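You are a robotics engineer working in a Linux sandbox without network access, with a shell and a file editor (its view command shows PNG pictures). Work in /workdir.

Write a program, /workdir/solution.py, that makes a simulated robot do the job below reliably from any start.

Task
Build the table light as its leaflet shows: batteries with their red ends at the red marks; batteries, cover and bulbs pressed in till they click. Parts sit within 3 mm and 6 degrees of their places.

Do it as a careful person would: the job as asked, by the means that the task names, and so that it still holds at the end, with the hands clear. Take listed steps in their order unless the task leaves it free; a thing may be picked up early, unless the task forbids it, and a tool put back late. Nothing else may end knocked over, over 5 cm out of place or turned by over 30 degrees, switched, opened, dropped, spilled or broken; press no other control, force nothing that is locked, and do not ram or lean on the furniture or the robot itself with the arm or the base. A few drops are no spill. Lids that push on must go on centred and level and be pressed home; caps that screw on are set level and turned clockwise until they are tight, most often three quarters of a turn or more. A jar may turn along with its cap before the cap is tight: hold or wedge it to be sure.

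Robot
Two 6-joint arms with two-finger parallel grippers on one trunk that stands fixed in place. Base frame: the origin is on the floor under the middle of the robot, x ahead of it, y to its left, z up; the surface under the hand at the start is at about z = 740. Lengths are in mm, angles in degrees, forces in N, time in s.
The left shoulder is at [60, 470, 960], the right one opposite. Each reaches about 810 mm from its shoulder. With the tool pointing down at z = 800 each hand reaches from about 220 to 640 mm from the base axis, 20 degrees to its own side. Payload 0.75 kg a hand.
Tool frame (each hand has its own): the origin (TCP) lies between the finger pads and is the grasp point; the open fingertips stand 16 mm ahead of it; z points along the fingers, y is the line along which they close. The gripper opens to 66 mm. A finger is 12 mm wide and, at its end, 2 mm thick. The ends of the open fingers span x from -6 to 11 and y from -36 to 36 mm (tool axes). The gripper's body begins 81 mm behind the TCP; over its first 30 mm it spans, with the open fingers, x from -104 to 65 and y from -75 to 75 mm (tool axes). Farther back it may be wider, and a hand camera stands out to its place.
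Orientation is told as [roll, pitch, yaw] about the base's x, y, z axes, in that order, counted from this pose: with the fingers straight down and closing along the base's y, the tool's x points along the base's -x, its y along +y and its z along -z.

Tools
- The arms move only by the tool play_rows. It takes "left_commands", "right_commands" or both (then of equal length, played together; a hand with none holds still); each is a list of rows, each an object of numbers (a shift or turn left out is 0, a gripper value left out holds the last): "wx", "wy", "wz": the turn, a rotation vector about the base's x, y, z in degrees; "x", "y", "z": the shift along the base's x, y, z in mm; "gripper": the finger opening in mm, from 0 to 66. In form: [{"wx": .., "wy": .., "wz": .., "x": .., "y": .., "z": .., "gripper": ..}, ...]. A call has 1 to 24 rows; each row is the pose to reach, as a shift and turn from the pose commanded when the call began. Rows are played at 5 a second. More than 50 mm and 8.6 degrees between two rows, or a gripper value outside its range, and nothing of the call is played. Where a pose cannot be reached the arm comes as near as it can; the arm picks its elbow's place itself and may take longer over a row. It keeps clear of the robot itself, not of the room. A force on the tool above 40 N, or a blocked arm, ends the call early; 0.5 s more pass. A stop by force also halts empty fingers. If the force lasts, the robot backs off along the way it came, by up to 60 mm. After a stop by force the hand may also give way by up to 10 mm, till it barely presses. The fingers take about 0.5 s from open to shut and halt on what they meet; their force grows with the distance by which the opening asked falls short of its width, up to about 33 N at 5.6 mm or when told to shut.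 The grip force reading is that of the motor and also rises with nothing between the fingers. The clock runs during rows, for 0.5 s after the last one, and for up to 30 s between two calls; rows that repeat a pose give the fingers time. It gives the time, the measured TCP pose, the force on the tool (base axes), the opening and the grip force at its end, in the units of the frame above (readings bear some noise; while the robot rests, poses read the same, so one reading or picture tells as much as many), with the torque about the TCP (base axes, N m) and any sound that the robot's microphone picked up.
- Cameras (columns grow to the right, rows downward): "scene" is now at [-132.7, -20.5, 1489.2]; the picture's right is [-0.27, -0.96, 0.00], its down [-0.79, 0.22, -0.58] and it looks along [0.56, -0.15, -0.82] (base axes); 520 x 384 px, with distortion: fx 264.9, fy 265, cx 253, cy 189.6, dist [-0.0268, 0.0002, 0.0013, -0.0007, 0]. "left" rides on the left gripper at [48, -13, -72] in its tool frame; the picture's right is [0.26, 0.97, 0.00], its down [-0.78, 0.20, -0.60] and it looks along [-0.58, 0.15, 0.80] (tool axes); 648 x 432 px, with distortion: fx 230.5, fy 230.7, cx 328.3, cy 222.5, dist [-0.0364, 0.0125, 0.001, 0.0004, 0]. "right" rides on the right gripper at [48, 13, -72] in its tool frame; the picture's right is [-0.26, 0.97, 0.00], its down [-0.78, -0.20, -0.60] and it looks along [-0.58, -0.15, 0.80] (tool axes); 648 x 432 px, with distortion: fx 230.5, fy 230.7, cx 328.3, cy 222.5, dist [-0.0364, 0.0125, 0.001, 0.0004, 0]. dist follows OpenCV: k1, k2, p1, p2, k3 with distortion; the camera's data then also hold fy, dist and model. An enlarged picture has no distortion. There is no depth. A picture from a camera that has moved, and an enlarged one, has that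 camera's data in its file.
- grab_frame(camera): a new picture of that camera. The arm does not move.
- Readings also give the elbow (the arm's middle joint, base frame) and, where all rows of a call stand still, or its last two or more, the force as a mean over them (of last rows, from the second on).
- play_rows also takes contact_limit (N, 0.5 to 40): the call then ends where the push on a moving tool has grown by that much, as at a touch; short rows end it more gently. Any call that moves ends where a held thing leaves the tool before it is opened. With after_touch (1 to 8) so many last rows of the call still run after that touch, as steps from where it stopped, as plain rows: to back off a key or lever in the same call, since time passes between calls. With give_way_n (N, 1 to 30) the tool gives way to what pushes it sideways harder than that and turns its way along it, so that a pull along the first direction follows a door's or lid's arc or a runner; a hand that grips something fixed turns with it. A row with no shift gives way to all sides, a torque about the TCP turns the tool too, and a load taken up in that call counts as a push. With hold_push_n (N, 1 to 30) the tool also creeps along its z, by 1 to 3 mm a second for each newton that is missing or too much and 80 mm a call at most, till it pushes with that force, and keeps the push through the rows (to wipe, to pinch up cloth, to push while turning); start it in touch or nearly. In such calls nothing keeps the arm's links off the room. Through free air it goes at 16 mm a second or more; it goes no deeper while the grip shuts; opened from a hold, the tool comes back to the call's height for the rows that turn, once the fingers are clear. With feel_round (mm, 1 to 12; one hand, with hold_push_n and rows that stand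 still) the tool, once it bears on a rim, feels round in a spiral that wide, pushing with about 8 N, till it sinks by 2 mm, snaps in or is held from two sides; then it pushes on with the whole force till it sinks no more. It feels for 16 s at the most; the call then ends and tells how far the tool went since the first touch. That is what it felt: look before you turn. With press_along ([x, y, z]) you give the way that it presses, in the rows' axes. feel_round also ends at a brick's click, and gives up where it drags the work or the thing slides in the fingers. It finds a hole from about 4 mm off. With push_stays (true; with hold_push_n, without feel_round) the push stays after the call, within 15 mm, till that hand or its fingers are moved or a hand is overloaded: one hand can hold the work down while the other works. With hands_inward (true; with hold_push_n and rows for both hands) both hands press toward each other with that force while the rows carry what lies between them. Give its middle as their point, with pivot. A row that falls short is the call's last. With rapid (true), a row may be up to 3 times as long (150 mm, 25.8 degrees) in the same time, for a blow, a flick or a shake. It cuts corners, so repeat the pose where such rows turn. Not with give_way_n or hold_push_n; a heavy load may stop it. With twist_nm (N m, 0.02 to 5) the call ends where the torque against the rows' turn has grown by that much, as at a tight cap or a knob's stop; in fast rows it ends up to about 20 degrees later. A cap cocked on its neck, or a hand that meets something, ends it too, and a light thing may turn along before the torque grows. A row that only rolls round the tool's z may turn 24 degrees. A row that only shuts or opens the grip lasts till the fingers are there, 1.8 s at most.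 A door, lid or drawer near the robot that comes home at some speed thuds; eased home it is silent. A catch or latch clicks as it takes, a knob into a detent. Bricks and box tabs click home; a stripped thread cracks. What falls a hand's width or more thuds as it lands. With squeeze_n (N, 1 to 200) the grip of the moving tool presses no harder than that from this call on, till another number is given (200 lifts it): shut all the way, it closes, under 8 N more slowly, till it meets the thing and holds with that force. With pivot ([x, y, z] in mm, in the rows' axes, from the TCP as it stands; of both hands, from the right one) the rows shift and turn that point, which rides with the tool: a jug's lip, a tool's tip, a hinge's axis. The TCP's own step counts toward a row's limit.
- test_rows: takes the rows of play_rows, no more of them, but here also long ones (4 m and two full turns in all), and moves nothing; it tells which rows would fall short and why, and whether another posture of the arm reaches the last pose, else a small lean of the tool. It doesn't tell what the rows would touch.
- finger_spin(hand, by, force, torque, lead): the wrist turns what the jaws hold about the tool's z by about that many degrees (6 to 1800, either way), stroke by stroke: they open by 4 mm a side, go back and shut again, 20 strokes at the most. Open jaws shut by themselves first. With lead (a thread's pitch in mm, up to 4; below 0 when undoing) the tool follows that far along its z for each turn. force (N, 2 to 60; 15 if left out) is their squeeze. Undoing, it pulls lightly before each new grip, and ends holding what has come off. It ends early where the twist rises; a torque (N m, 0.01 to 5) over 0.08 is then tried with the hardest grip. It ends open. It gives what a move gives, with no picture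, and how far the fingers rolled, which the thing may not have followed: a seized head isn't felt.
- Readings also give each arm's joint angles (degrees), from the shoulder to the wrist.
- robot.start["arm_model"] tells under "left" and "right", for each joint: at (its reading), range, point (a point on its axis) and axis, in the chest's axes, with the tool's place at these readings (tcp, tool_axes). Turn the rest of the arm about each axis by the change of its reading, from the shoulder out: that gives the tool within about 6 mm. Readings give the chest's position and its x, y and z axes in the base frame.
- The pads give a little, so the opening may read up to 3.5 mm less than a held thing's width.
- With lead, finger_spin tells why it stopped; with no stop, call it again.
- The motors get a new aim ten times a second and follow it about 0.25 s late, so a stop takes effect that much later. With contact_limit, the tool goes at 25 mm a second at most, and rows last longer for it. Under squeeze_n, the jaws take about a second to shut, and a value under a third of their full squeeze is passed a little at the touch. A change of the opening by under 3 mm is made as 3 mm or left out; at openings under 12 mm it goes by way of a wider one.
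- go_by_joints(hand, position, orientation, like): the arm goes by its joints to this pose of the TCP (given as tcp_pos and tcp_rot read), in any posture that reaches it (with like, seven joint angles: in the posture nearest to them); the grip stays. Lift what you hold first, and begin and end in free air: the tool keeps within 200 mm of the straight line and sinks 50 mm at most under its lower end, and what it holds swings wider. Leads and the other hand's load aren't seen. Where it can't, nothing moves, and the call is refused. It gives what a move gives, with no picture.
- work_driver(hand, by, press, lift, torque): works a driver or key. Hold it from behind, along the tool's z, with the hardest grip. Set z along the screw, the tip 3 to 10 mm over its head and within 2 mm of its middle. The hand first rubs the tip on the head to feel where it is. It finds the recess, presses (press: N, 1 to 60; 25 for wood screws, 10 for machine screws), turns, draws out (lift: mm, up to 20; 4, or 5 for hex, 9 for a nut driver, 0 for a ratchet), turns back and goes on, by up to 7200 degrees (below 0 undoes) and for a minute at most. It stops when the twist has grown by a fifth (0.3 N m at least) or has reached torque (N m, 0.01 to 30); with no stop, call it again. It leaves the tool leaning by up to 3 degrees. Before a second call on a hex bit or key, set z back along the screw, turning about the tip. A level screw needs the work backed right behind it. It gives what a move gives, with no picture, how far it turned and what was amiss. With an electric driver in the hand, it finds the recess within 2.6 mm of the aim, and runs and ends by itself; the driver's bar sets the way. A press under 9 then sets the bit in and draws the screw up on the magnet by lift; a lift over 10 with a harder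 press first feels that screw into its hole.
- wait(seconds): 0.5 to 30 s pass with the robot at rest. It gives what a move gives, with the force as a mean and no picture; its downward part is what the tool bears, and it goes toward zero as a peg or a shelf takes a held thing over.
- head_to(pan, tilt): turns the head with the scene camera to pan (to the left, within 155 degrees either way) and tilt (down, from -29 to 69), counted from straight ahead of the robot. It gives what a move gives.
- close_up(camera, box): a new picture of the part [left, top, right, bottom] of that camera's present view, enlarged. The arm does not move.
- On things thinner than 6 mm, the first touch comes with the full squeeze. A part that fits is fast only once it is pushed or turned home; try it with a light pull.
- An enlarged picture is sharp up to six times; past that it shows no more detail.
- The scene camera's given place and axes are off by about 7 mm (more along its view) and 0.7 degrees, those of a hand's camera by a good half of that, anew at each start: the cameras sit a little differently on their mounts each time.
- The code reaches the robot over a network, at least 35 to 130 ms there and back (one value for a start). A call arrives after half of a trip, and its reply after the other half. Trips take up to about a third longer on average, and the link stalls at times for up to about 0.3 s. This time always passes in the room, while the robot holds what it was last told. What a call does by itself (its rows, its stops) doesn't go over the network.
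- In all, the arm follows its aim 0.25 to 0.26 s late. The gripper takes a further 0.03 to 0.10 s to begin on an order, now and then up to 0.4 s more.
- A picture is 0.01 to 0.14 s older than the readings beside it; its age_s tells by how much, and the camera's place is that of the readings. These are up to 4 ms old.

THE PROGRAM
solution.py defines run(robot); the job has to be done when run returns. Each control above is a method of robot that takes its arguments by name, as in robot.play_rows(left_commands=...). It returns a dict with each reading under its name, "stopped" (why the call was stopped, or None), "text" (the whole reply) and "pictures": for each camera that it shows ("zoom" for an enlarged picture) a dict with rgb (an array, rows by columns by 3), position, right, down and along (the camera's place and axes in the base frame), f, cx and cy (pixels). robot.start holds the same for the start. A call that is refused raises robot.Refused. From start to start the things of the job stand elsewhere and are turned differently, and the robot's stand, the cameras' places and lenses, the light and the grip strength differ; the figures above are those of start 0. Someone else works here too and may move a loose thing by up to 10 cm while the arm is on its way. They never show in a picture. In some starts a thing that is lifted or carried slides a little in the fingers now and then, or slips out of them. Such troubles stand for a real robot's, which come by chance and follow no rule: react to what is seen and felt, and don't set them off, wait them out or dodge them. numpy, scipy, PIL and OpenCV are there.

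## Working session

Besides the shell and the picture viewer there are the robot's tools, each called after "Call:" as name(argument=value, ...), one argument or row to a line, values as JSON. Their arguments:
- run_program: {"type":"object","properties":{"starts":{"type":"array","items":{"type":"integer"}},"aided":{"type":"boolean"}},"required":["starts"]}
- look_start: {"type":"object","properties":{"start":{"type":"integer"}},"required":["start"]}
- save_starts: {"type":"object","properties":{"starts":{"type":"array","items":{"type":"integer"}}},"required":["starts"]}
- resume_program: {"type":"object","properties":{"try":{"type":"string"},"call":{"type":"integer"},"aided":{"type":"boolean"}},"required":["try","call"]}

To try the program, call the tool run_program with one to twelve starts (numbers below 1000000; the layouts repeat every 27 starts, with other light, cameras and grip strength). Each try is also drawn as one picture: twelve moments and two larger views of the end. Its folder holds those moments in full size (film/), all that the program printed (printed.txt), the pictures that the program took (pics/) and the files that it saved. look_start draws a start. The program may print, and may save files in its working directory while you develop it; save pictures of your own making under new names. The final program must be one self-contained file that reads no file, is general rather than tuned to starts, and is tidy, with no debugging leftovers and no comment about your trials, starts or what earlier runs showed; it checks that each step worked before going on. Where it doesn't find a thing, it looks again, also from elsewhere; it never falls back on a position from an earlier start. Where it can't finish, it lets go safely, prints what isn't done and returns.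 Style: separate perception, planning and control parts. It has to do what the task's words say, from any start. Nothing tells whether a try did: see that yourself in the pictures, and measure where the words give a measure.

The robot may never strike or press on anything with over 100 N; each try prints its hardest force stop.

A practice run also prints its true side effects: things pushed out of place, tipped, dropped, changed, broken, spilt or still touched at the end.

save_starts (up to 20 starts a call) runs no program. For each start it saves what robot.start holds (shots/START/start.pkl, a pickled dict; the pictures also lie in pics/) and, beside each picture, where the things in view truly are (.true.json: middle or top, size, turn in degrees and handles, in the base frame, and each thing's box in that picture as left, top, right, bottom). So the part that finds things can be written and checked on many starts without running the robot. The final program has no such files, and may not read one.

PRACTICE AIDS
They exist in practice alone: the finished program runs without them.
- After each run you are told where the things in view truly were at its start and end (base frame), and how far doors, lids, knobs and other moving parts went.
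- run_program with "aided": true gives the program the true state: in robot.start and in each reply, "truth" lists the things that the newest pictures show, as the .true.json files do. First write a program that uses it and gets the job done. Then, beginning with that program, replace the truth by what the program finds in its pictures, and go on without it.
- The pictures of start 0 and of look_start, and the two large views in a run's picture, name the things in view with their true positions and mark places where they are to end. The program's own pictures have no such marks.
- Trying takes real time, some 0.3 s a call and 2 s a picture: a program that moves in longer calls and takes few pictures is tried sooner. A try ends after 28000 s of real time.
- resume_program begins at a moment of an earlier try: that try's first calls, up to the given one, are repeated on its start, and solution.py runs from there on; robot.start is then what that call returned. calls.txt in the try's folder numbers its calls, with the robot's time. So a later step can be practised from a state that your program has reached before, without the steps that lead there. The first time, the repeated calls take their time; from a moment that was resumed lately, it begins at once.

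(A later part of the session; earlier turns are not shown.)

```bash
cd /workdir && cat src/k_plan.py
```

```text
# ======================================================================================
# Planning, part 2: how to hold a part, and with which arm to move it
# ======================================================================================

HOVER = 45.0
PICK_GAPS = {6.0: 0.0, 3.0: 0.4, 1.5: 1.4}  # room beside each pad, and what it costs
PUT_GAPS = {7.0: 0.0, 3.0: 0.3}
RELAY_COST = 2.5
FULL_SQUEEZE = 200.0


class Grip:
    """A way to hold a part: the tool's pose T in its frame, and the width between the pads."""

    def __init__(self, T, width, squeeze, cost):
        self.T, self.width, self.squeeze, self.cost = T, width, squeeze, cost


def grips_across(width, spot, depth, squeeze, costs):
    """Grips along the part's y, one for each tilt; at a tilt above 0 the camera is low. The pads
    meet the spot depth mm ahead of the TCP, a thin part that lies with their lower corner."""
    grips = []
    for tilt, cost in costs.items():
        R = about(1, -tilt) @ TOOL_DOWN
        corner = 2.6 * np.sign(tilt) * np.cos(np.radians(tilt)) * (abs(tilt) > 35 and width < 20)
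        grips.append(Grip(pose(R, spot - R @ (PAD_X - corner, 0, depth)), width, squeeze, cost))
    return grips


def grips_endwise(length, depth, squeeze, cost):
    turns = [np.array([[0, 0, 1], [side, 0, 0], [0, side, 0]]) for side in (-1, 1)]
    return [Grip(pose(R, length / 2 * UP - R @ (PAD_X, 0, depth)), length, squeeze, cost) for R in turns]


def either_way(costs, extra=0.0):
    return {side * tilt: cost + extra * (side < 0) for tilt, cost in costs.items() for side in (1, -1)}


def grips_for(thing):
    if thing.name == "stem":
        dish = thing.shape.length - 16.5
        return (grips_across(39.0, dish * UP, 8.0, FULL_SQUEEZE, {
                    5: 0.4, 15: 0.1, 25: 0, 35: 0.1, 43: 0.3, 50: 0.4, 57: 0.5, 65: 0.8, 75: 1.1, 90: 1.2,
                    -15: 1.0, -55: 1.2, -65: 1.2, -75: 1.3, -90: 1.3})
                + grips_across(14.8, (PEG + dish) / 2 * UP, 10.0, FULL_SQUEEZE,
                               either_way({75: 1.3, 90: 1.2, 105: 1.2, 120: 1.3, 135: 1.5})))
    if thing.name == "bulb":
        return (grips_across(15.0, 24.5 * UP, 11.2, FULL_SQUEEZE, {
                    10: 0, 30: 0, 45: 0.2, 55: 0, 62: 0.05, 70: 0.2, 80: 0.5, 90: 0.9, -45: 0.7, -60: 0.6,
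                    -70: 0.7, -80: 0.9, -90: 0.9, **either_way({105: 1, 120: 1, 135: 1.2})})
                + grips_endwise(BULB.length, 12.5, 12, 1.0))
    if thing.name == "battery":
        return (grips_across(14.0, 24.5 * UP, 11.2, FULL_SQUEEZE,
                             either_way({90 + lean: (lean / 45) ** 2 for lean in range(-50, 51, 10)}))
                + grips_endwise(BATTERY_WITH_NUB, 12.0, 20, 0.5))
    if thing.name == "cover":
        return grips_across(29.0, 13 * UP, 9.0, FULL_SQUEEZE, {tilt: (tilt / 45) ** 2 for tilt in range(-45, 46, 9)})
    if thing.name == "base":
        width, height = (29.0, 41) if thing.shape is COVERED_BASE else (21.9, 37)
        return [grip for x in (0, -49, 49) for grip in grips_across(
            width, np.array([x, HOLDER_Y, height]), 13.0, FULL_SQUEEZE,
            {tilt: (tilt / 60) ** 2 + abs(x) / 40 for tilt in range(-50, 51, 10)})]
    return grips_across(37.5, 28 * UP, 9.0, 12, {
        0: 0.1, 10: 0, 20: 0, 30: 0.15, 40: 0.4, 50: 0.7, 65: 1.2, 80: 1.6, -12: 0.4, -25: 0.7, -40: 1.0})


def spins(shape, step):
    """The turns about its z that leave a part looking the same."""
    return pose(about(2, np.arange(0, 360, step if isinstance(shape, Turned) else 180)))


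def levelled(shape, T):
    """The pose of a part that looks as it does at T, with its y level if it is round."""
    if not isinstance(shape, Turned):
        return T
    return on_axis(T[:3, 3], T[:3, 2]) @ pose(about(2, np.degrees(np.arctan2(T[1, 2], T[0, 2]))))


def lying(shape):
    """The pose in which a round part lies on the plane z = 0, its middle over the origin."""
    z, r = np.array([spot for profile, _ in shape.pieces for spot in profile], float).T
    rise = np.radians(np.arange(0, 25, 0.25))[:, None]
    heights = (r * np.cos(rise) - (z - shape.length / 2) * np.sin(rise)).max(axis=1)
    axis = np.array([np.cos(rise[heights.argmin(), 0]), 0, np.sin(rise[heights.argmin(), 0])])
    return on_axis(heights.min() * UP - shape.length / 2 * axis, axis)


def strain(q):
    """What it costs to work in a posture: near its limits an arm is hard to set finely."""
    room = np.minimum(q - JOINT_LOW, JOINT_HIGH - q)
    cost = np.exp(-np.maximum(room, 0) / 7).sum(axis=-1) + 0.25 * (q[..., 3] / 90) ** 2
    return np.where(room.min(axis=-1) > 2, cost, np.inf)


def way_in(T):
    """The way up from tool poses that keeps a part midway between the fingers."""
    across = T[..., :3, 1]
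    return unit(UP - across * across[..., 2:])


def pose_costs(arm, tools, openings, things=None, hover=HOVER, leeway=0.0):
    """What it costs to come down to each tool pose from hover mm above. The room counts only
    where things are given, and is taken as larger by the leeway."""
    costs = np.full(tools.shape[:-2], np.inf)
    level = (np.abs(tools[..., 2, 1]) < 0.55) & (tools[..., 2, 2] < 0.05)
    tools, openings = tools[level], np.broadcast_to(openings, level.shape)[level]
    low, high = (arm.posture_for(shifted(tools, height * way_in(tools))) for height in (0, hover))
    cost = 2 * tools[:, 2, 1] ** 2 + (strain(low) + strain(high)) / 2
    cost[np.abs(high - low).max(axis=1) > 14 + hover / 4] = np.inf
    for miss in arm.misses:
        cost += np.exp(-(((tools - miss)[:, :3] / (0.5, 0.5, 0.5, 25)) ** 2).sum(axis=(1, 2)))
    for share in (0, 0.25, 0.55, 1) if things else ():
        left = np.flatnonzero(np.isfinite(cost))
        if len(left):
            room = arm_gaps(arm, low[left] + share * (high - low)[left], openings[left], things)
            cost[left] += crowding(room + leeway, things) / (1 + 6 * share)
    costs[level] = cost
    return costs


class Reach:
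    """For each grip of a part at the pose T: an arm's best tool pose there, the opening, and the
    cost. Gaps tell what each room beside the pads costs."""

    def __init__(self, arm, shape, T, grips, gaps, things, hover=HOVER, leeway=0.0):
        tools = levelled(shape, T) @ spins(shape, 10) @ np.array([grip.T for grip in grips])[:, None]
        self.costs, self.openings = np.full(len(grips), np.inf), np.zeros(len(grips))
        self.tools = tools[:, 0].copy()
        things = [*things, Thing("itself", shape, T, berth=-0.5, care=0.0)]
        for gap, extra in gaps.items():
            openings = np.minimum(np.array([grip.width for grip in grips]) + 2 * gap, FULL_OPENING)
            asked = np.flatnonzero(self.costs > extra + 0.4)
            costs = pose_costs(arm, tools[asked], openings[asked, None], things, hover, leeway) + extra
            for i, cost in zip(asked, costs):
                if cost.min() < self.costs[i]:
                    self.costs[i], self.tools[i], self.openings[i] = cost.min(), tools[i, cost.argmin()], openings[i]


class Spot:
    """Where to put a part: a pose, the thing whose sight guides it there, if any, and the heights
    as for a seat."""

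    def __init__(self, T, guide=None, entry=0.0, clear=0.0, seat=None):
        self.guide, self.entry, self.clear, self.seat = guide, entry, clear, seat
        self.local, self.hover = inv(guide.T) @ T if guide else T, clear + 28.0
        self.clicks, self.tolerance = (seat.clicks, seat.tolerance) if seat else (False, 0.5)

    @property
    def T(self):
        return self.guide.T @ self.local if self.guide else self.local


class Move:
    """A part's way to a spot: the arm, its grip, and the tool's pose and opening at the pick.
    Onward tells what each grip in each arm would cost from there on."""

    def __init__(self, cost, arm, part, grip, tool, opening, spot, onward):
        self.cost, self.arm, self.part, self.spot, self.onward = cost, arm, part, spot, onward
        self.grip, self.tool, self.opening = grip, tool, opening


class Planner:
    """Chooses arms, grips and spots."""

    def __init__(self, arms, bench):
        self.arms, self.bench, self.base_weighed = list(arms), bench, None

    def spot_of(self, seat):
        guide = seat.on.part if seat.on else self.bench.base
        return Spot(self.bench.base.T @ seat.T, guide, seat.entry, seat.clear, seat)

    def picks(self, arm, part, leeway=0.0):
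        return Reach(arm, part.shape, part.T, grips_for(part), PICK_GAPS, self.bench.obstacles(but=part),
                     leeway=leeway)

    def puts(self, arm, part, spot, grips=None, leeway=0.0):
        return Reach(arm, part.shape, spot.T, grips or grips_for(part), PUT_GAPS,
                     self.bench.obstacles(but=part), spot.hover, leeway)

    def put_pose(self, arm, part, spot, grip):
        """The tool's pose and its opening for putting a held part on the spot, or None."""
        for leeway in (0, 2, 4):
            reach = self.puts(arm, part, spot, [grip], leeway)
            if np.isfinite(reach.costs[0]):
                return reach.tools[0], reach.openings[0]
        return None

    def seat_for(self, arm, part, grip):
        """The spot of the next seat to try a held part in, or None if this grip reaches none.
        The seat that is hardest for other grips is taken first."""
        spots = [self.spot_of(seat) for seat in self.bench.seats_for(part)]
        spots = [spot for spot in spots if self.puts(arm, part, spot, [grip], 1.0).costs[0] < 1.5 * RELAY_COST]
        return max(spots, key=lambda spot: np.minimum(self.puts(arm, part, spot).costs, 4).sum(), default=None)

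    def rest_for(self, arm, part, grip, but):
        """The nearest other spot where a held part can wait, or None."""
        rests = [rest for rest in self.resting_spots(part) if np.linalg.norm(rest.T - but.T) > 30]
        holds = spins(part.shape, 30) @ grip.T
        rests.sort(key=lambda rest: pose_costs(arm, rest.T @ holds, 0.0).min() - (rest.guide is not None)
                   + np.linalg.norm(rest.T[:3, 3] - part.centre) / 300)
        return next((rest for rest in rests[:25] if self.put_pose(arm, part, rest, grip) is not None), None)

    def _move(self, part, picks, onward, spot):
        """The cheapest move, from each arm's picks and what each grip in each arm costs further on."""
        grips = grips_for(part)
        costs = np.array([pick.costs for pick in picks]) + onward + [grip.cost for grip in grips]
        a, g = np.unravel_index(costs.argmin(), costs.shape)
        return Move(costs[a, g], self.arms[a], part, grips[g], picks[a].tools[g], picks[a].openings[g], spot,
                    onward)

    def revised(self, move):
        """The move, suited to where its part is now seen; it keeps its grip if it can."""
        for leeway in (0.0, 2.5):
            picks = [self.picks(arm, move.part, leeway) for arm in self.arms]
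            for pick in picks:
                pick.costs += 0.02 * np.minimum([np.linalg.norm(twist_between(move.tool, T)) for T in pick.tools], 50)
            better = self._move(move.part, picks, move.onward, move.spot)
            if np.isfinite(better.cost):
                return better
        return None

    def look_posture(self, move):
        """A posture near the pick from which the part shows well."""
        arm, part, things = move.arm, move.part, self.bench.obstacles()
        hover = shifted(move.tool, HOVER * way_in(move.tool))
        tools = np.array([hover] + [shifted(move.tool @ pose(p=(-x, 0, -z)), up * UP)
                                    for x in (-12, 8, 28) for z in (25, 45, 70) for up in (10, 35)])
        q = arm.posture_for(tools)
        room = arm_gaps(arm, q, FULL_OPENING, things).min(axis=1)
        others = self.bench.sight_blockers(but=part)
        shown = np.array([len(visible_edges(arm.view_from(T), part.shape, part.T, others)) for T in tools])
        score = shown / max(shown.max(), 1) - np.linalg.norm(tools[:, :3, 3] - hover[:3, 3], axis=1) / 250
        score -= np.maximum(8 - room, 0) / 5 + np.maximum(3 - joint_room(q), 0)
        return q[score.argmax()]

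    def next_move(self, seats, leeway=0.0):
        """The next move toward filling the seats, low ones first; None if there is none. The
        parts are shared out so that all seats together cost least."""
        ranks, ends = sorted({seat.rank for seat in seats}), {}
        for seat in seats:
            for part in [part for part in self.bench.loose if part.shape is seat.shape][:1]:
                ends[seat] = np.array([self.puts(arm, part, self.spot_of(seat), leeway=leeway).costs
                                       for arm in self.arms])
        later = sum(np.min([np.minimum(ends[seat], 3.5) for seat in ends if seat.rank == rank] or [0], axis=0)
                    for rank in ranks[:-1])
        ends = {seat: cost + 0.3 * later for seat, cost in ends.items() if seat.rank == ranks[-1]}
        seats = list(ends)
        parts = [part for part in self.bench.loose if set(self.bench.seats_for(part)) & set(seats)]
        picks = {part: [self.picks(arm, part, leeway) for arm in self.arms] for part in parts}
        moves = {(part, seat): self._move(part, picks[part], ends[seat], self.spot_of(seat))
                 for part in parts for seat in seats if part.shape is seat.shape}
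        costs = np.array([[min(moves[part, seat].cost, 9) if (part, seat) in moves else 99 for seat in seats]
                          for part in parts]).reshape(len(parts), len(seats))
        pairs = [(parts[i], seats[k]) for i, k in zip(*linear_sum_assignment(costs)) if costs[i, k] < 99]
        pairs.sort(key=lambda pair: min(moves[pair].cost, 9) + apply(pair[1].T, pair[0].corners)[:, 2].max() / 6)
        for part, seat in pairs:
            options = [moves[part, seat]]
            if options[0].cost > 1.5 * RELAY_COST:
                options.append(self.relay(part, picks[part], ends[seat]))
            best = min(options, key=lambda move: move.cost)
            if np.isfinite(best.cost):
                return best
        return None

    def resting_spots(self, part):
        """Free places where the part can wait: holes of the racks, and level ground."""
        bench, spots = self.bench, []
        others = [thing for thing in bench.obstacles(but=part) if thing not in (TABLE, bench.mat, bench.tray)]
        holes, depth = {"stem": (RACK_HOLES, PEG), "bulb": (SMALL_RACK_HOLES, PIN)}.get(part.name, ([], 0))
        for hole in holes:
            hole = apply(bench.tray.T, hole)
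            if all(other.distance(hole + [[0, 0, 5], [0, 0, 45]]).min() > 22 for other in others):
                spots.append(Spot(pose(p=hole - depth * UP), bench.tray, depth, depth))
        upright = part.name == "cover" or "shade" in part.name
        front = bench.tray.centre[0] - 165
        places = np.array([(x, y, yaw) for x in np.arange(front + 25, front + 330, 30)
                           for y in np.arange(bench.mat.centre[1] - 90, bench.tray.centre[1] + 160, 30)
                           for yaw in range(0, 1 if "shade" in part.name else 180 if upright else 360, 45)])
        at_rest = np.eye(4) if upright else lying(part.shape)
        corners = apply(at_rest, part.corners)
        lo, hi = corners.min(axis=0) - 12, corners.max(axis=0) + 12
        ground = np.array([(x, y, 0.0) for x in np.linspace(lo[0], hi[0], 8) for y in np.linspace(lo[1], hi[1], 4)])
        points = apply(flat_pose(*places.T), ground)
        floor = bench.floor(points)
        points[..., 2] = floor + 8
        free = (np.ptp(floor, axis=1) == 0) & (floor[:, 0] <= TABLE_Z + MAT_TOP) & (points[..., 0].min(axis=1) > front)
        free &= gaps(points, np.zeros(len(ground)), others).min(axis=1) > 8
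        return spots + [Spot(T) for T in flat_pose(*places[free].T, floor[free, 0]) @ at_rest]

    def relay(self, part, picks, ends):
        """The first move of the cheapest way over one or two resting spots, given what each grip in
        each arm costs at the end. A spot's room is reckoned only once the way leads over it."""
        grips, rests = grips_for(part), self.resting_spots(part)
        own = np.array([grip.cost for grip in grips])
        first = np.array([pick.costs for pick in picks]) + own
        if not (rests and np.isfinite(first).any() and np.isfinite(ends).any()):
            return self._move(part, picks, np.inf, None)
        holds = spins(part.shape, 30) @ np.array([grip.T for grip in grips])[:, None]
        there = np.array([[pose_costs(arm, rest.T @ holds, 0.0).min(axis=1) for arm in self.arms] for rest in rests])
        there, known = there + 0.5, np.zeros(len(rests), bool)
        for attempt in range(60):
            doubt = np.where(known, 0.0, attempt / 30)
            last = (there + own + ends).min(axis=(1, 2)) + RELAY_COST + doubt
            hops = there + last[:, None, None]
            onward = (there + own + np.minimum(ends, hops.min(axis=0))).reshape(len(rests), -1)
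            totals = (there + first).min(axis=(1, 2)) + onward.min(axis=1) + doubt
            i = totals.argmin()
            a, g = np.unravel_index(onward[i].argmin(), ends.shape)
            way = [i] if ends[a, g] <= hops[:, a, g].min() else [i, hops[:, a, g].argmin()]
            if not np.isfinite(totals[i]) or known[way].all():
                return self._move(part, picks, there[i] + onward[i].min() + RELAY_COST, rests[i])
            for k in (k for k in way if not known[k]):
                there[k], known[k] = [self.puts(arm, part, rests[k]).costs for arm in self.arms], True
        return self._move(part, picks, np.inf, None)

    def clearing_move(self, part):
        """A move that takes the part well away from where it is, or None."""
        picks = [self.picks(arm, part) for arm in self.arms]
        rests = [rest for rest in self.resting_spots(part) if np.linalg.norm(rest.T[:2, 3] - part.centre[:2]) > 110]
        rests.sort(key=lambda rest: (rest.guide is None, np.linalg.norm(rest.T[:2, 3] - part.centre[:2])))
        moves = [self._move(part, picks, [self.puts(arm, part, rest).costs for arm in self.arms], rest)
                 for rest in rests[:5] + rests[5:200:13]]
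        return min((move for move in moves if np.isfinite(move.cost)), key=lambda move: move.cost, default=None)

    def in_the_way(self, parts):
        """The loose parts that stand near these, the nearest first."""
        near = {other: min(np.linalg.norm((other.centre - part.centre)[:2]) - other.middle[2] for part in parts)
                for other in self.bench.loose if other not in parts}
        return sorted((other for other in near if near[other] < 70), key=near.get)

    def base_cost(self, places, seats):
        """How hard the seats would be to fill with the base at each of the places."""
        total = np.zeros(len(places))
        for seat in seats:
            grips = [grip for grip in grips_for(seat) if grip.cost < (0.4 if seat.name == "stem" else 0.9)
                     and grip.width < 45 and (seat.name != "bulb" or grip.T[2, 2] > -0.6)]
            local = levelled(seat.shape, seat.T) @ spins(seat.shape, 30) @ np.array([grip.T for grip in grips])[:, None]
            own = np.repeat([grip.cost for grip in grips], local.shape[1])
            local = local.reshape(-1, 4, 4)
            level = (np.abs(local[:, 2, 1]) < 0.1) & (local[:, 2, 2] < 0)
            tools, costs = places[:, None] @ local[level], [np.full(len(places), 8.0)]
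            for arm in self.arms:
                cost = strain(arm.posture_for(shifted(tools, 20 * UP))) + own[level]
                cost[apply(tools, HAND_CORNERS)[..., 0].min(axis=-1) < 190] = np.inf
                nearer = "right" if seat.name == "cover" or "shade" in seat.name else "left"
                costs.append(np.sort(cost, axis=1)[:, :2].clip(0, 5).mean(axis=1) + RELAY_COST * (arm.hand != nearer))
            total += np.min(costs, axis=0)
        return total

    def base_fits(self, places, margin):
        """Whether the base, at each of the places, stays so far from the other things."""
        bench = self.bench
        rim = np.vstack([outline_edges((-125, 125), (-55, 55), z, ANY, 8)[:, :3] for z in (5, 28)])
        things = [bench.tray, bench.mat, bench.leaflet, *bench.loose]
        points = apply(places, rim)
        return ((gaps(points, np.zeros(len(rim)), things).min(axis=1) > margin)
                & (points[..., 0].min(axis=1) > max(bench.tray.centre[0] - 190, 215)))

    def base_is_settled(self):
        """Whether the base is still about where no drag was found to be of use."""
        return self.base_weighed is not None and np.linalg.norm(twist_between(self.base_weighed, self.bench.base.T)) < 35

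    def best_drag(self, least_gain):
        """The arm, its grip and the base's poses for a drag that eases the job, or None."""
        bench, grips = self.bench, grips_for(self.bench.base)
        seats = [seat for seat in bench.seats if seat.part is None]
        here = flat_place(bench.base.T)
        middle = (bench.tray.centre[1] + bench.mat.centre[1]) / 2
        places = np.array([(x, y, here[2] + turn) for x in np.arange(330, max(here[0], 450) + 1, 24)
                           for y in middle + np.arange(-100, 101, 20) for turn in range(-90, 91, 15)])
        places = places[self.base_fits(flat_pose(*places.T), 9)]
        effort = np.linalg.norm((places - here) / (200, 200, 45), axis=1)
        costs = self.base_cost(flat_pose(*places.T), seats) + effort
        limit = self.base_cost(bench.base.T[None], seats)[0] - least_gain
        flipped = pose(about(2, 180.0), (2 * PAD_X, 0, 0))
        grips += [Grip(grip.T @ flipped, grip.width, grip.squeeze, grip.cost) for grip in grips]
        riders = bench.riders
        skins = apply(bench.base.T @ np.array([grip.T for grip in grips]), gripper_skin(grips[0].width + 10))
        room = gaps(skins, np.zeros(skins.shape[1]), [TABLE] + [part for part in riders if part.name != "cover"]).min(axis=1)
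        grips = [grip for grip, gap in zip(grips, room) if gap > 1.5]
        holds = np.array([grip.T for grip in grips])
        things = [thing for thing in bench.obstacles(but=bench.base) if thing not in riders]
        snug = next((gap for gap in (4, 0) if self.base_fits(bench.base.T[None], gap)[0]), -3)
        for i in np.argsort(costs)[:150]:
            if costs[i] > limit or not grips:
                break
            for turn_from in (0.0, 0.5):
                share = np.linspace(0, 1, 13)[:, None]
                share = np.c_[share, share, np.clip((share - turn_from) / (1 - turn_from), 0, 1)]
                path = flat_pose(*(here + share * (places[i] - here)).T)
                if not self.base_fits(path[1:], snug).all():
                    continue
                for arm in self.arms:
                    tools = path[None, ::3] @ holds[:, None]
                    cost = pose_costs(arm, tools, grips[0].width + 10, things)
                    smooth = np.abs(np.diff(arm.posture_for(tools), axis=1)).max(axis=(1, 2)) < 45
                    cost = np.where(smooth, cost.max(axis=1), np.inf) + [grip.cost for grip in grips]
                    if np.isfinite(cost.min()):
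                        return arm, grips[cost.argmin()], path
        self.base_weighed = bench.base.T
        return None
```

```bash
cd /workdir && cat src/g_eyes.py && grep -n "def refind_base" -A28 src/*.py && grep -n "class Joined" -A26 src/*.py && grep -n "^def \|^class " src/e_track.py src/i_find.py src/h_paint.py src/j_room.py && cat exp/dog.py
```

```text
# ======================================================================================
# Perception, part 3: taking pictures
# ======================================================================================

OVERVIEW_FOCAL = 1300.0
# The bench as rows of (x range, y range, height), for the scene camera to cover.
OVERVIEW_ROWS = [((170, 420), (-580, 540), 750), ((420, 760), (-640, 560), 750)]


def said_pose(picture):
    U, _, V = np.linalg.svd(np.c_[picture["right"], picture["down"], picture["along"]])
    return pose(U @ V, picture["position"])


def pixel_of(lens, slopes):
    """Where rays (x/z, y/z) fall in a camera's plain picture."""
    k = np.r_[lens.get("dist", np.zeros(5))]
    r2 = (slopes ** 2).sum(axis=-1, keepdims=True)
    return lens["f"] * slopes * (1 + k[0] * r2 + k[1] * r2 ** 2) + (lens["cx"], lens["cy"])


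def slopes_to(T, points):
    local = apply(inv(T), points)
    return local[..., :2] / np.maximum(local[..., 2:], 10.0)


class Eyes:
    """Turns the cameras' pictures into calibrated views."""

    def __init__(self, robot, calibration):
        self.robot, self.calibration = robot, calibration
        self.lens = robot.start["pictures"]

    def _close_up(self, camera, middle, width):
        """An enlargement of so many pixels' width round the middle."""
        size = np.array(self.lens[camera]["rgb"].shape[1::-1])
        box = np.round(size * np.clip(width / size[0], 1 / 6, 1.0)).astype(int)
        corner = np.clip(np.round(middle - box / 2), 0, size - box).astype(int)
        reply = self.robot.close_up(camera=camera, box=[*corner.tolist(), *(corner + box).tolist()])
        return reply["pictures"]["zoom"]

    def _close_up_of(self, camera, T, points, least):
        lens = self.lens[camera]
        size = np.array(lens["rgb"].shape[1::-1])
        pixels = np.clip(pixel_of(lens, np.clip(slopes_to(T, points), -2, 2)), 0, size)
        lo, hi = pixels.min(axis=0), pixels.max(axis=0)
        return self._close_up(camera, (lo + hi) / 2, max(((hi - lo) / size).max(), least) * size[0])

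    def _view(self, picture, source=None, blinds=()):
        source = source or ("scene", None, said_pose(picture))
        return View(picture["rgb"], picture["f"], (picture["cx"], picture["cy"]),
                    self.calibration.camera(source), blinds, source)

    def from_hand(self, arm, points, least=0.3):
        """A view from the hand that just holds the points, and at least that share of the field."""
        picture = self._close_up_of(arm.hand, arm.tool @ arm.mount, points, least)
        source = (arm.hand, arm.q, forward(arm.hand, arm.q) @ arm.said_mount)
        note('~drift', hand=arm.hand, d=twist_between(source[2], said_pose(picture)))  #D
        return self._view(picture, source, finger_blinds(arm.mount, arm.width))

    def from_head(self, points):
        T = self.calibration.camera(("scene", None, said_pose(self.whole)))
        return self._view(self._close_up_of("scene", T, points, 0.0))

    def aim_head(self, pan, tilt):
        self.robot.head_to(pan=pan, tilt=tilt)
        self.whole = self.robot.grab_frame(camera="scene")["pictures"]["scene"]

    def overview(self):
        """The whole bench, stitched from enlargements of the scene camera's picture."""
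        width = self.whole["rgb"].shape[1] * self.whole["f"] / OVERVIEW_FOCAL
        tiles = []
        for xs, ys, z in OVERVIEW_ROWS:
            corners = [(x, y, z) for x in xs for y in ys]
            pixels = pixel_of(self.whole, slopes_to(said_pose(self.whole), corners))
            lo, hi = pixels.min(axis=0), pixels.max(axis=0)
            count = int(np.ceil((hi[0] - lo[0]) / (0.93 * width)))
            for u in np.linspace(lo[0] + width / 2, hi[0] - width / 2, count):
                tiles.append(self._close_up("scene", np.array([u, (lo[1] + hi[1]) / 2]), width))
        return self._view(stitch(tiles, self.whole))


def stitch(tiles, whole):
    """One picture from enlargements of the whole one, each brought to the whole one's colours."""
    spans = [(np.array([[0, 0], tile["rgb"].shape[1::-1]]) - (tile["cx"], tile["cy"])) / tile["f"]
             for tile in tiles]
    lo, hi = np.min(spans, axis=(0, 1)), np.max(spans, axis=(0, 1))
    size, centre = tuple(((hi - lo) * OVERVIEW_FOCAL).astype(int).tolist()), -lo * OVERVIEW_FOCAL
    rgb = np.zeros((size[1], size[0], 3), np.uint8)
    for tile, span in zip(tiles, spans):
        (u0, v0), (u1, v1) = np.maximum(np.round(pixel_of(whole, span)), 0).astype(int)
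        gain = whole["rgb"][v0:v1, u0:u1].mean(axis=(0, 1)) / tile["rgb"].mean(axis=(0, 1))
        k = OVERVIEW_FOCAL / tile["f"]
        M = np.c_[k * np.eye(2), centre - k * np.array([tile["cx"], tile["cy"]])]
        inside = cv2.warpAffine(np.full(tile["rgb"].shape[:2], 255, np.uint8), M, size) == 255
        rgb[inside] = cv2.warpAffine(np.clip(tile["rgb"] * gain, 0, 255), M, size)[inside]
    return dict(tiles[0], rgb=rgb, f=OVERVIEW_FOCAL, cx=centre[0], cy=centre[1])
src/i_find.py:72:def refind_base(view, shape, T):
src/i_find.py-73-    """The fit of the base near the pose T where it was, else anywhere; None if it does not show."""
src/i_find.py-74-    x, y, yaw = flat_place(T)
src/i_find.py-75-    searches = [lambda: best_fit(view, "base", shape, [flat_pose(x, y, yaw + turn) for turn in (0, -7, 7)], 30, 2),
src/i_find.py-76-                lambda: find_base(view, shape),
src/i_find.py-77-                lambda: best_fit(view, "base", shape, [flat_pose(x + dx, y + dy, yaw + turn) for dx in (-50, 50)
src/i_find.py-78-                                                       for dy in (-50, 50) for turn in (-18, -9, 0, 9, 18)], 70)]
src/i_find.py-79-    fits = []
src/i_find.py-80-    for search in searches:
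src/i_find.py-81-        fits += filter(None, search()[1:])
src/i_find.py-82-        if any(fit.share > 0.7 for fit in fits):
src/i_find.py-83-            break
src/i_find.py-84-    return max(fits, key=lambda fit: fit.share, default=None)
src/i_find.py-85-
src/i_find.py-86-
src/i_find.py-87-def find_mat(view, name, shape, ys):
src/i_find.py-88-    poses = [flat_pose(x, y, 0) for x in range(370, 620, 60) for y in ys]
src/i_find.py-89-    return best_fit(view, name, shape, poses, 45, keep=4)
src/i_find.py-90-
src/i_find.py-91-
src/i_find.py-92-def find_leaflet(view):
src/i_find.py-93-    poses = [flat_pose(x, y, yaw) for x in range(600, 830, 70) for y in range(-300, 260, 60) for yaw in (-5, 5)]
src/i_find.py-94-    return best_fit(view, "leaflet", LEAFLET, poses, 50, keep=4, lean=LEAFLET_LEAN)
src/i_find.py-95-
src/i_find.py-96-
src/i_find.py-97-def read_leaflet(view, leaflet):
src/i_find.py-98-    """The shades' colours and the stems' lengths along the base's x, from the leaflet's picture of
src/i_find.py-99-    the finished light; None if that does not show."""
src/i_find.py-100-    across, up = np.meshgrid(np.arange(0, -105, -0.5), np.arange(10, 135, 0.5))
src/e_track.py:89:class Joined:
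src/e_track.py-90-    """The shape of things that move as one, in the frame of the first."""
src/e_track.py-91-
src/e_track.py-92-    def __init__(self, things):
src/e_track.py-93-        self.things = [Thing(thing.name, thing.shape, inv(things[0].T) @ thing.T) for thing in things]
src/e_track.py-94-        self.solids = things[0].shape.solids
src/e_track.py-95-
src/e_track.py-96-    def edges(self, eye):
src/e_track.py-97-        return np.vstack([edges_from(eye, thing.shape, thing.T, [other for other in self.things if other is not thing])
src/e_track.py-98-                          [::1 if thing is self.things[0] else 3] for thing in self.things])
src/e_track.py-99-
src/e_track.py-100-
src/e_track.py-101-def edge_pixels(view, rows):
src/e_track.py-102-    """Each sample's pixel, and its normal in the picture, pointing into the thing."""
src/e_track.py-103-    pixels = view.project(rows[:, :3])
src/e_track.py-104-    along = unit(view.project(rows[:, :3] + 0.1 * rows[:, 3:6]) - pixels)
src/e_track.py-105-    normal = np.c_[-along[:, 1], along[:, 0]]
src/e_track.py-106-    out = view.project(rows[:, :3] + 0.1 * rows[:, 6:9]) - pixels
src/e_track.py-107-    return pixels, normal * np.where((normal * out).sum(axis=1, keepdims=True) > 0, -1, 1)
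src/e_track.py-108-
src/e_track.py-109-
src/e_track.py-110-def edge_strength(change, tints):
src/e_track.py-111-    """How well changes of log colour (samples x places x 3) agree with the samples' tints."""
src/e_track.py-112-    grey = change.mean(axis=-1, keepdims=True)
src/e_track.py-113-    size = np.sqrt(0.5 * grey[..., 0] ** 2 + 2.0 * ((change - grey) ** 2).sum(axis=-1))
src/e_track.py-114-    signed = np.einsum("nkc,nc->nk", change, tints.astype(np.float32))
src/e_track.py-115-    return np.where(tints.any(axis=1)[:, None], signed, size)
src/e_track.py:10:class View:
src/e_track.py:60:def hidden(points, eye, things, swell=0.4):
src/e_track.py:76:def edges_from(eye, shape, T, others):
src/e_track.py:84:def visible_edges(view, shape, T, others=()):
src/e_track.py:89:class Joined:
src/e_track.py:101:def edge_pixels(view, rows):
src/e_track.py:110:def edge_strength(change, tints):
src/e_track.py:118:def sample(image, pixels):
src/e_track.py:124:def find_edges(view, rows, span):
src/e_track.py:148:def edge_terms(view, rows, span, centre):
src/e_track.py:158:class Fit:
src/e_track.py:166:def align(thing, views, others, doubt, reach, start=None):
src/e_track.py:192:def spread(*sizes):
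src/e_track.py:197:def slide(view, rows, radius, blur, most=150):
src/e_track.py:224:def slide_pose(view, thing, T, others, radius, blur):
src/e_track.py:234:def track(thing, views, others, doubt):
src/i_find.py:12:class Blob:
src/i_find.py:24:def blobs(view, mask, z):
src/i_find.py:31:def on_bench(point):
src/i_find.py:35:def tidy_mask(mask, close, erase):
src/i_find.py:44:def best_fit(view, name, shape, poses, radius, keep=3, lean=np.eye(4)):
src/i_find.py:59:def find_base(view, shape):
src/i_find.py:72:def refind_base(view, shape, T):
src/i_find.py:87:def find_mat(view, name, shape, ys):
src/i_find.py:92:def find_leaflet(view):
src/i_find.py:97:def read_leaflet(view, leaflet):
src/i_find.py:118:def find_fingers(view, said_mount):
src/i_find.py:128:def on_axis(origin, axis):
src/i_find.py:133:def directions(count):
src/i_find.py:139:def heap(blob):
src/i_find.py:147:class Kind:
src/i_find.py:172:def refit(part, views, others, doubt):
src/i_find.py:180:class Search:
src/h_paint.py:19:def paint_table():
src/h_paint.py:38:class Painting:
src/h_paint.py:80:def far_apart(points, count):
src/h_paint.py:90:class Stencil:
src/j_room.py:13:def block(name, xs, ys, zs, T=np.eye(4), berth=0.0, care=1.0):
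src/j_room.py:21:def arm_points(arm, postures, opening, load=None):
src/j_room.py:33:def gaps(points, pads, things):
src/j_room.py:48:def arm_gaps(arm, postures, opening, things, load=None):
src/j_room.py:59:def crowding(room, things):
src/j_room.py:66:def in_steps(hand, postures, mm, degrees):
src/j_room.py:82:def raised(arm, q, height):
src/j_room.py:93:def route(arm, goal, things, opening, load=None):
src/j_room.py:119:def viewpoints(arm, target, distance, direction, lean):
src/j_room.py:131:def in_sight(arm, postures, points, opening):


import os,pickle,io,time as _time
_N=dict(n=0,calls=0,t=0.)
np.set_printoptions(precision=2,suppress=True,linewidth=250)
def _fmt(v):
    if isinstance(v,np.ndarray): return '['+' '.join(f'{x:.1f}'.replace('.0','') if abs(x)>20 else f'{x:.1f}' for x in v.ravel())+']'
    return f'{v:.2f}' if isinstance(v,(float,np.floating)) else str(v)
def _pack(o):
    f=io.BytesIO(); names={id(v):k for k,v in globals().items() if isinstance(v,(type,Thing,Blocks,Turned)) and getattr(v,'__module__',__name__)==Thing.__module__}
    names.update({id(v):f'STEMS[{k}]' for k,v in STEMS.items()}); names.update({id(v):f'SHADES["{k}"]' for k,v in SHADES.items()})
    class P(pickle.Pickler):
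        def persistent_id(s,x):
            if isinstance(x,_Rec): return '_N["robot"]'
            return names.get(id(x))
        def reducer_override(s,x):
            if type(x) is View: return View,(x.rgb,x.f,x.centre,x.T,x.blinds,x.source)
            return NotImplemented
    P(f).dump(o); return f.getvalue()
def _unpack(fn):
    class U(pickle.Unpickler):
        def persistent_load(s,k): return eval(k,globals())
    return U(open(fn,'rb')).load()
def note(tag,view=None,things=(),others=(),**d):
    _N['n']+=1; n=_N['n']
    if tag=='TROUBLE' and 'no click here' not in d['why']:
        _N['bad']=_N.get('bad',0)+1
        if _N['bad']>MAXBAD: open('log.txt','a').write(f"GIVE UP {d}\n"); raise KeyboardInterrupt('too many troubles')
    if tag[0]=='~':
        with open('dbg/data.pkl','ab') as f: pickle.dump((n,tag,d),f)
        return
    with open('log.txt','a') as f: print(f"{n} c{_N['calls']} {_N['t']:.0f}s {tag} "+' '.join(f'{k}={_fmt(v)}' for k,v in d.items() if not isinstance(v,str) or v),file=f)
    if view is not None: open(f'dbg/{n:04d}_{tag}.pkl','wb').write(_pack(dict(view=view,things=list(things),others=list(others),d=d)))
def checkpoint(b): open(f"dbg/state_{_N['calls']}.pkl",'wb').write(_pack(b))
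class _Rec:
    def __init__(s,r): s._r=r; s.start=r.start; s.Refused=r.Refused
    def __getattr__(s,k):
        f=getattr(s._r,k)
        def g(**a):
            r=f(**a); _N['calls']+=1; _N['t']=r.get('time',_N['t'])
            if k!='close_up':
                with open('dbg/calls.pkl','ab') as h: pickle.dump((_N['calls'],k,a,{x:y for x,y in r.items() if x not in('pictures','truth')}),h)
            if r.get('stopped'): note('STOP',why=r['stopped'],text=r['text'])
            return r
        return g
_run=run
def run(robot):
    import signal,threading,sys; os.makedirs('dbg',exist_ok=True)
    def boom(*a): raise TimeoutError('watchdog')
    try: signal.signal(signal.SIGALRM,boom); signal.alarm(LIMIT)
    except Exception as e: print('no alarm',e)
    def die(): print('watchdog kill'); sys.stdout.flush(); os._exit(3)
    t=threading.Timer(LIMIT+30,die); t.daemon=True; t.start(); _N['robot']=robot=_Rec(robot)
    try:
        if RESUME:
            b=_unpack(RESUME); _N['calls']=int(RESUME.split('_')[-1][:-4]); resume(b)
        else: _run(robot)
    except KeyboardInterrupt as e: print(e)
    finally: t.cancel(); signal.alarm(0)
def resume(b):
    if not hasattr(b,'bench'):
        b.bench=b.scout.bench; b.planner.base_weighed=None
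        for a in b.crew.arms: a.misses=[]; a.astray=False
        for s in b.bench.seats: s.tolerance=.9 if 'shade' in s.name else .45
    for t in [*b.bench.parts,b.bench.base]:
        t.__dict__.setdefault('misfits',set())
    for s in b.bench.seats: s.rank=s.on.shape.length if s.name=='bulb' else 0
    try: b.build()
    except Trouble as t: print('Stopped',t)
    b.finish()
```

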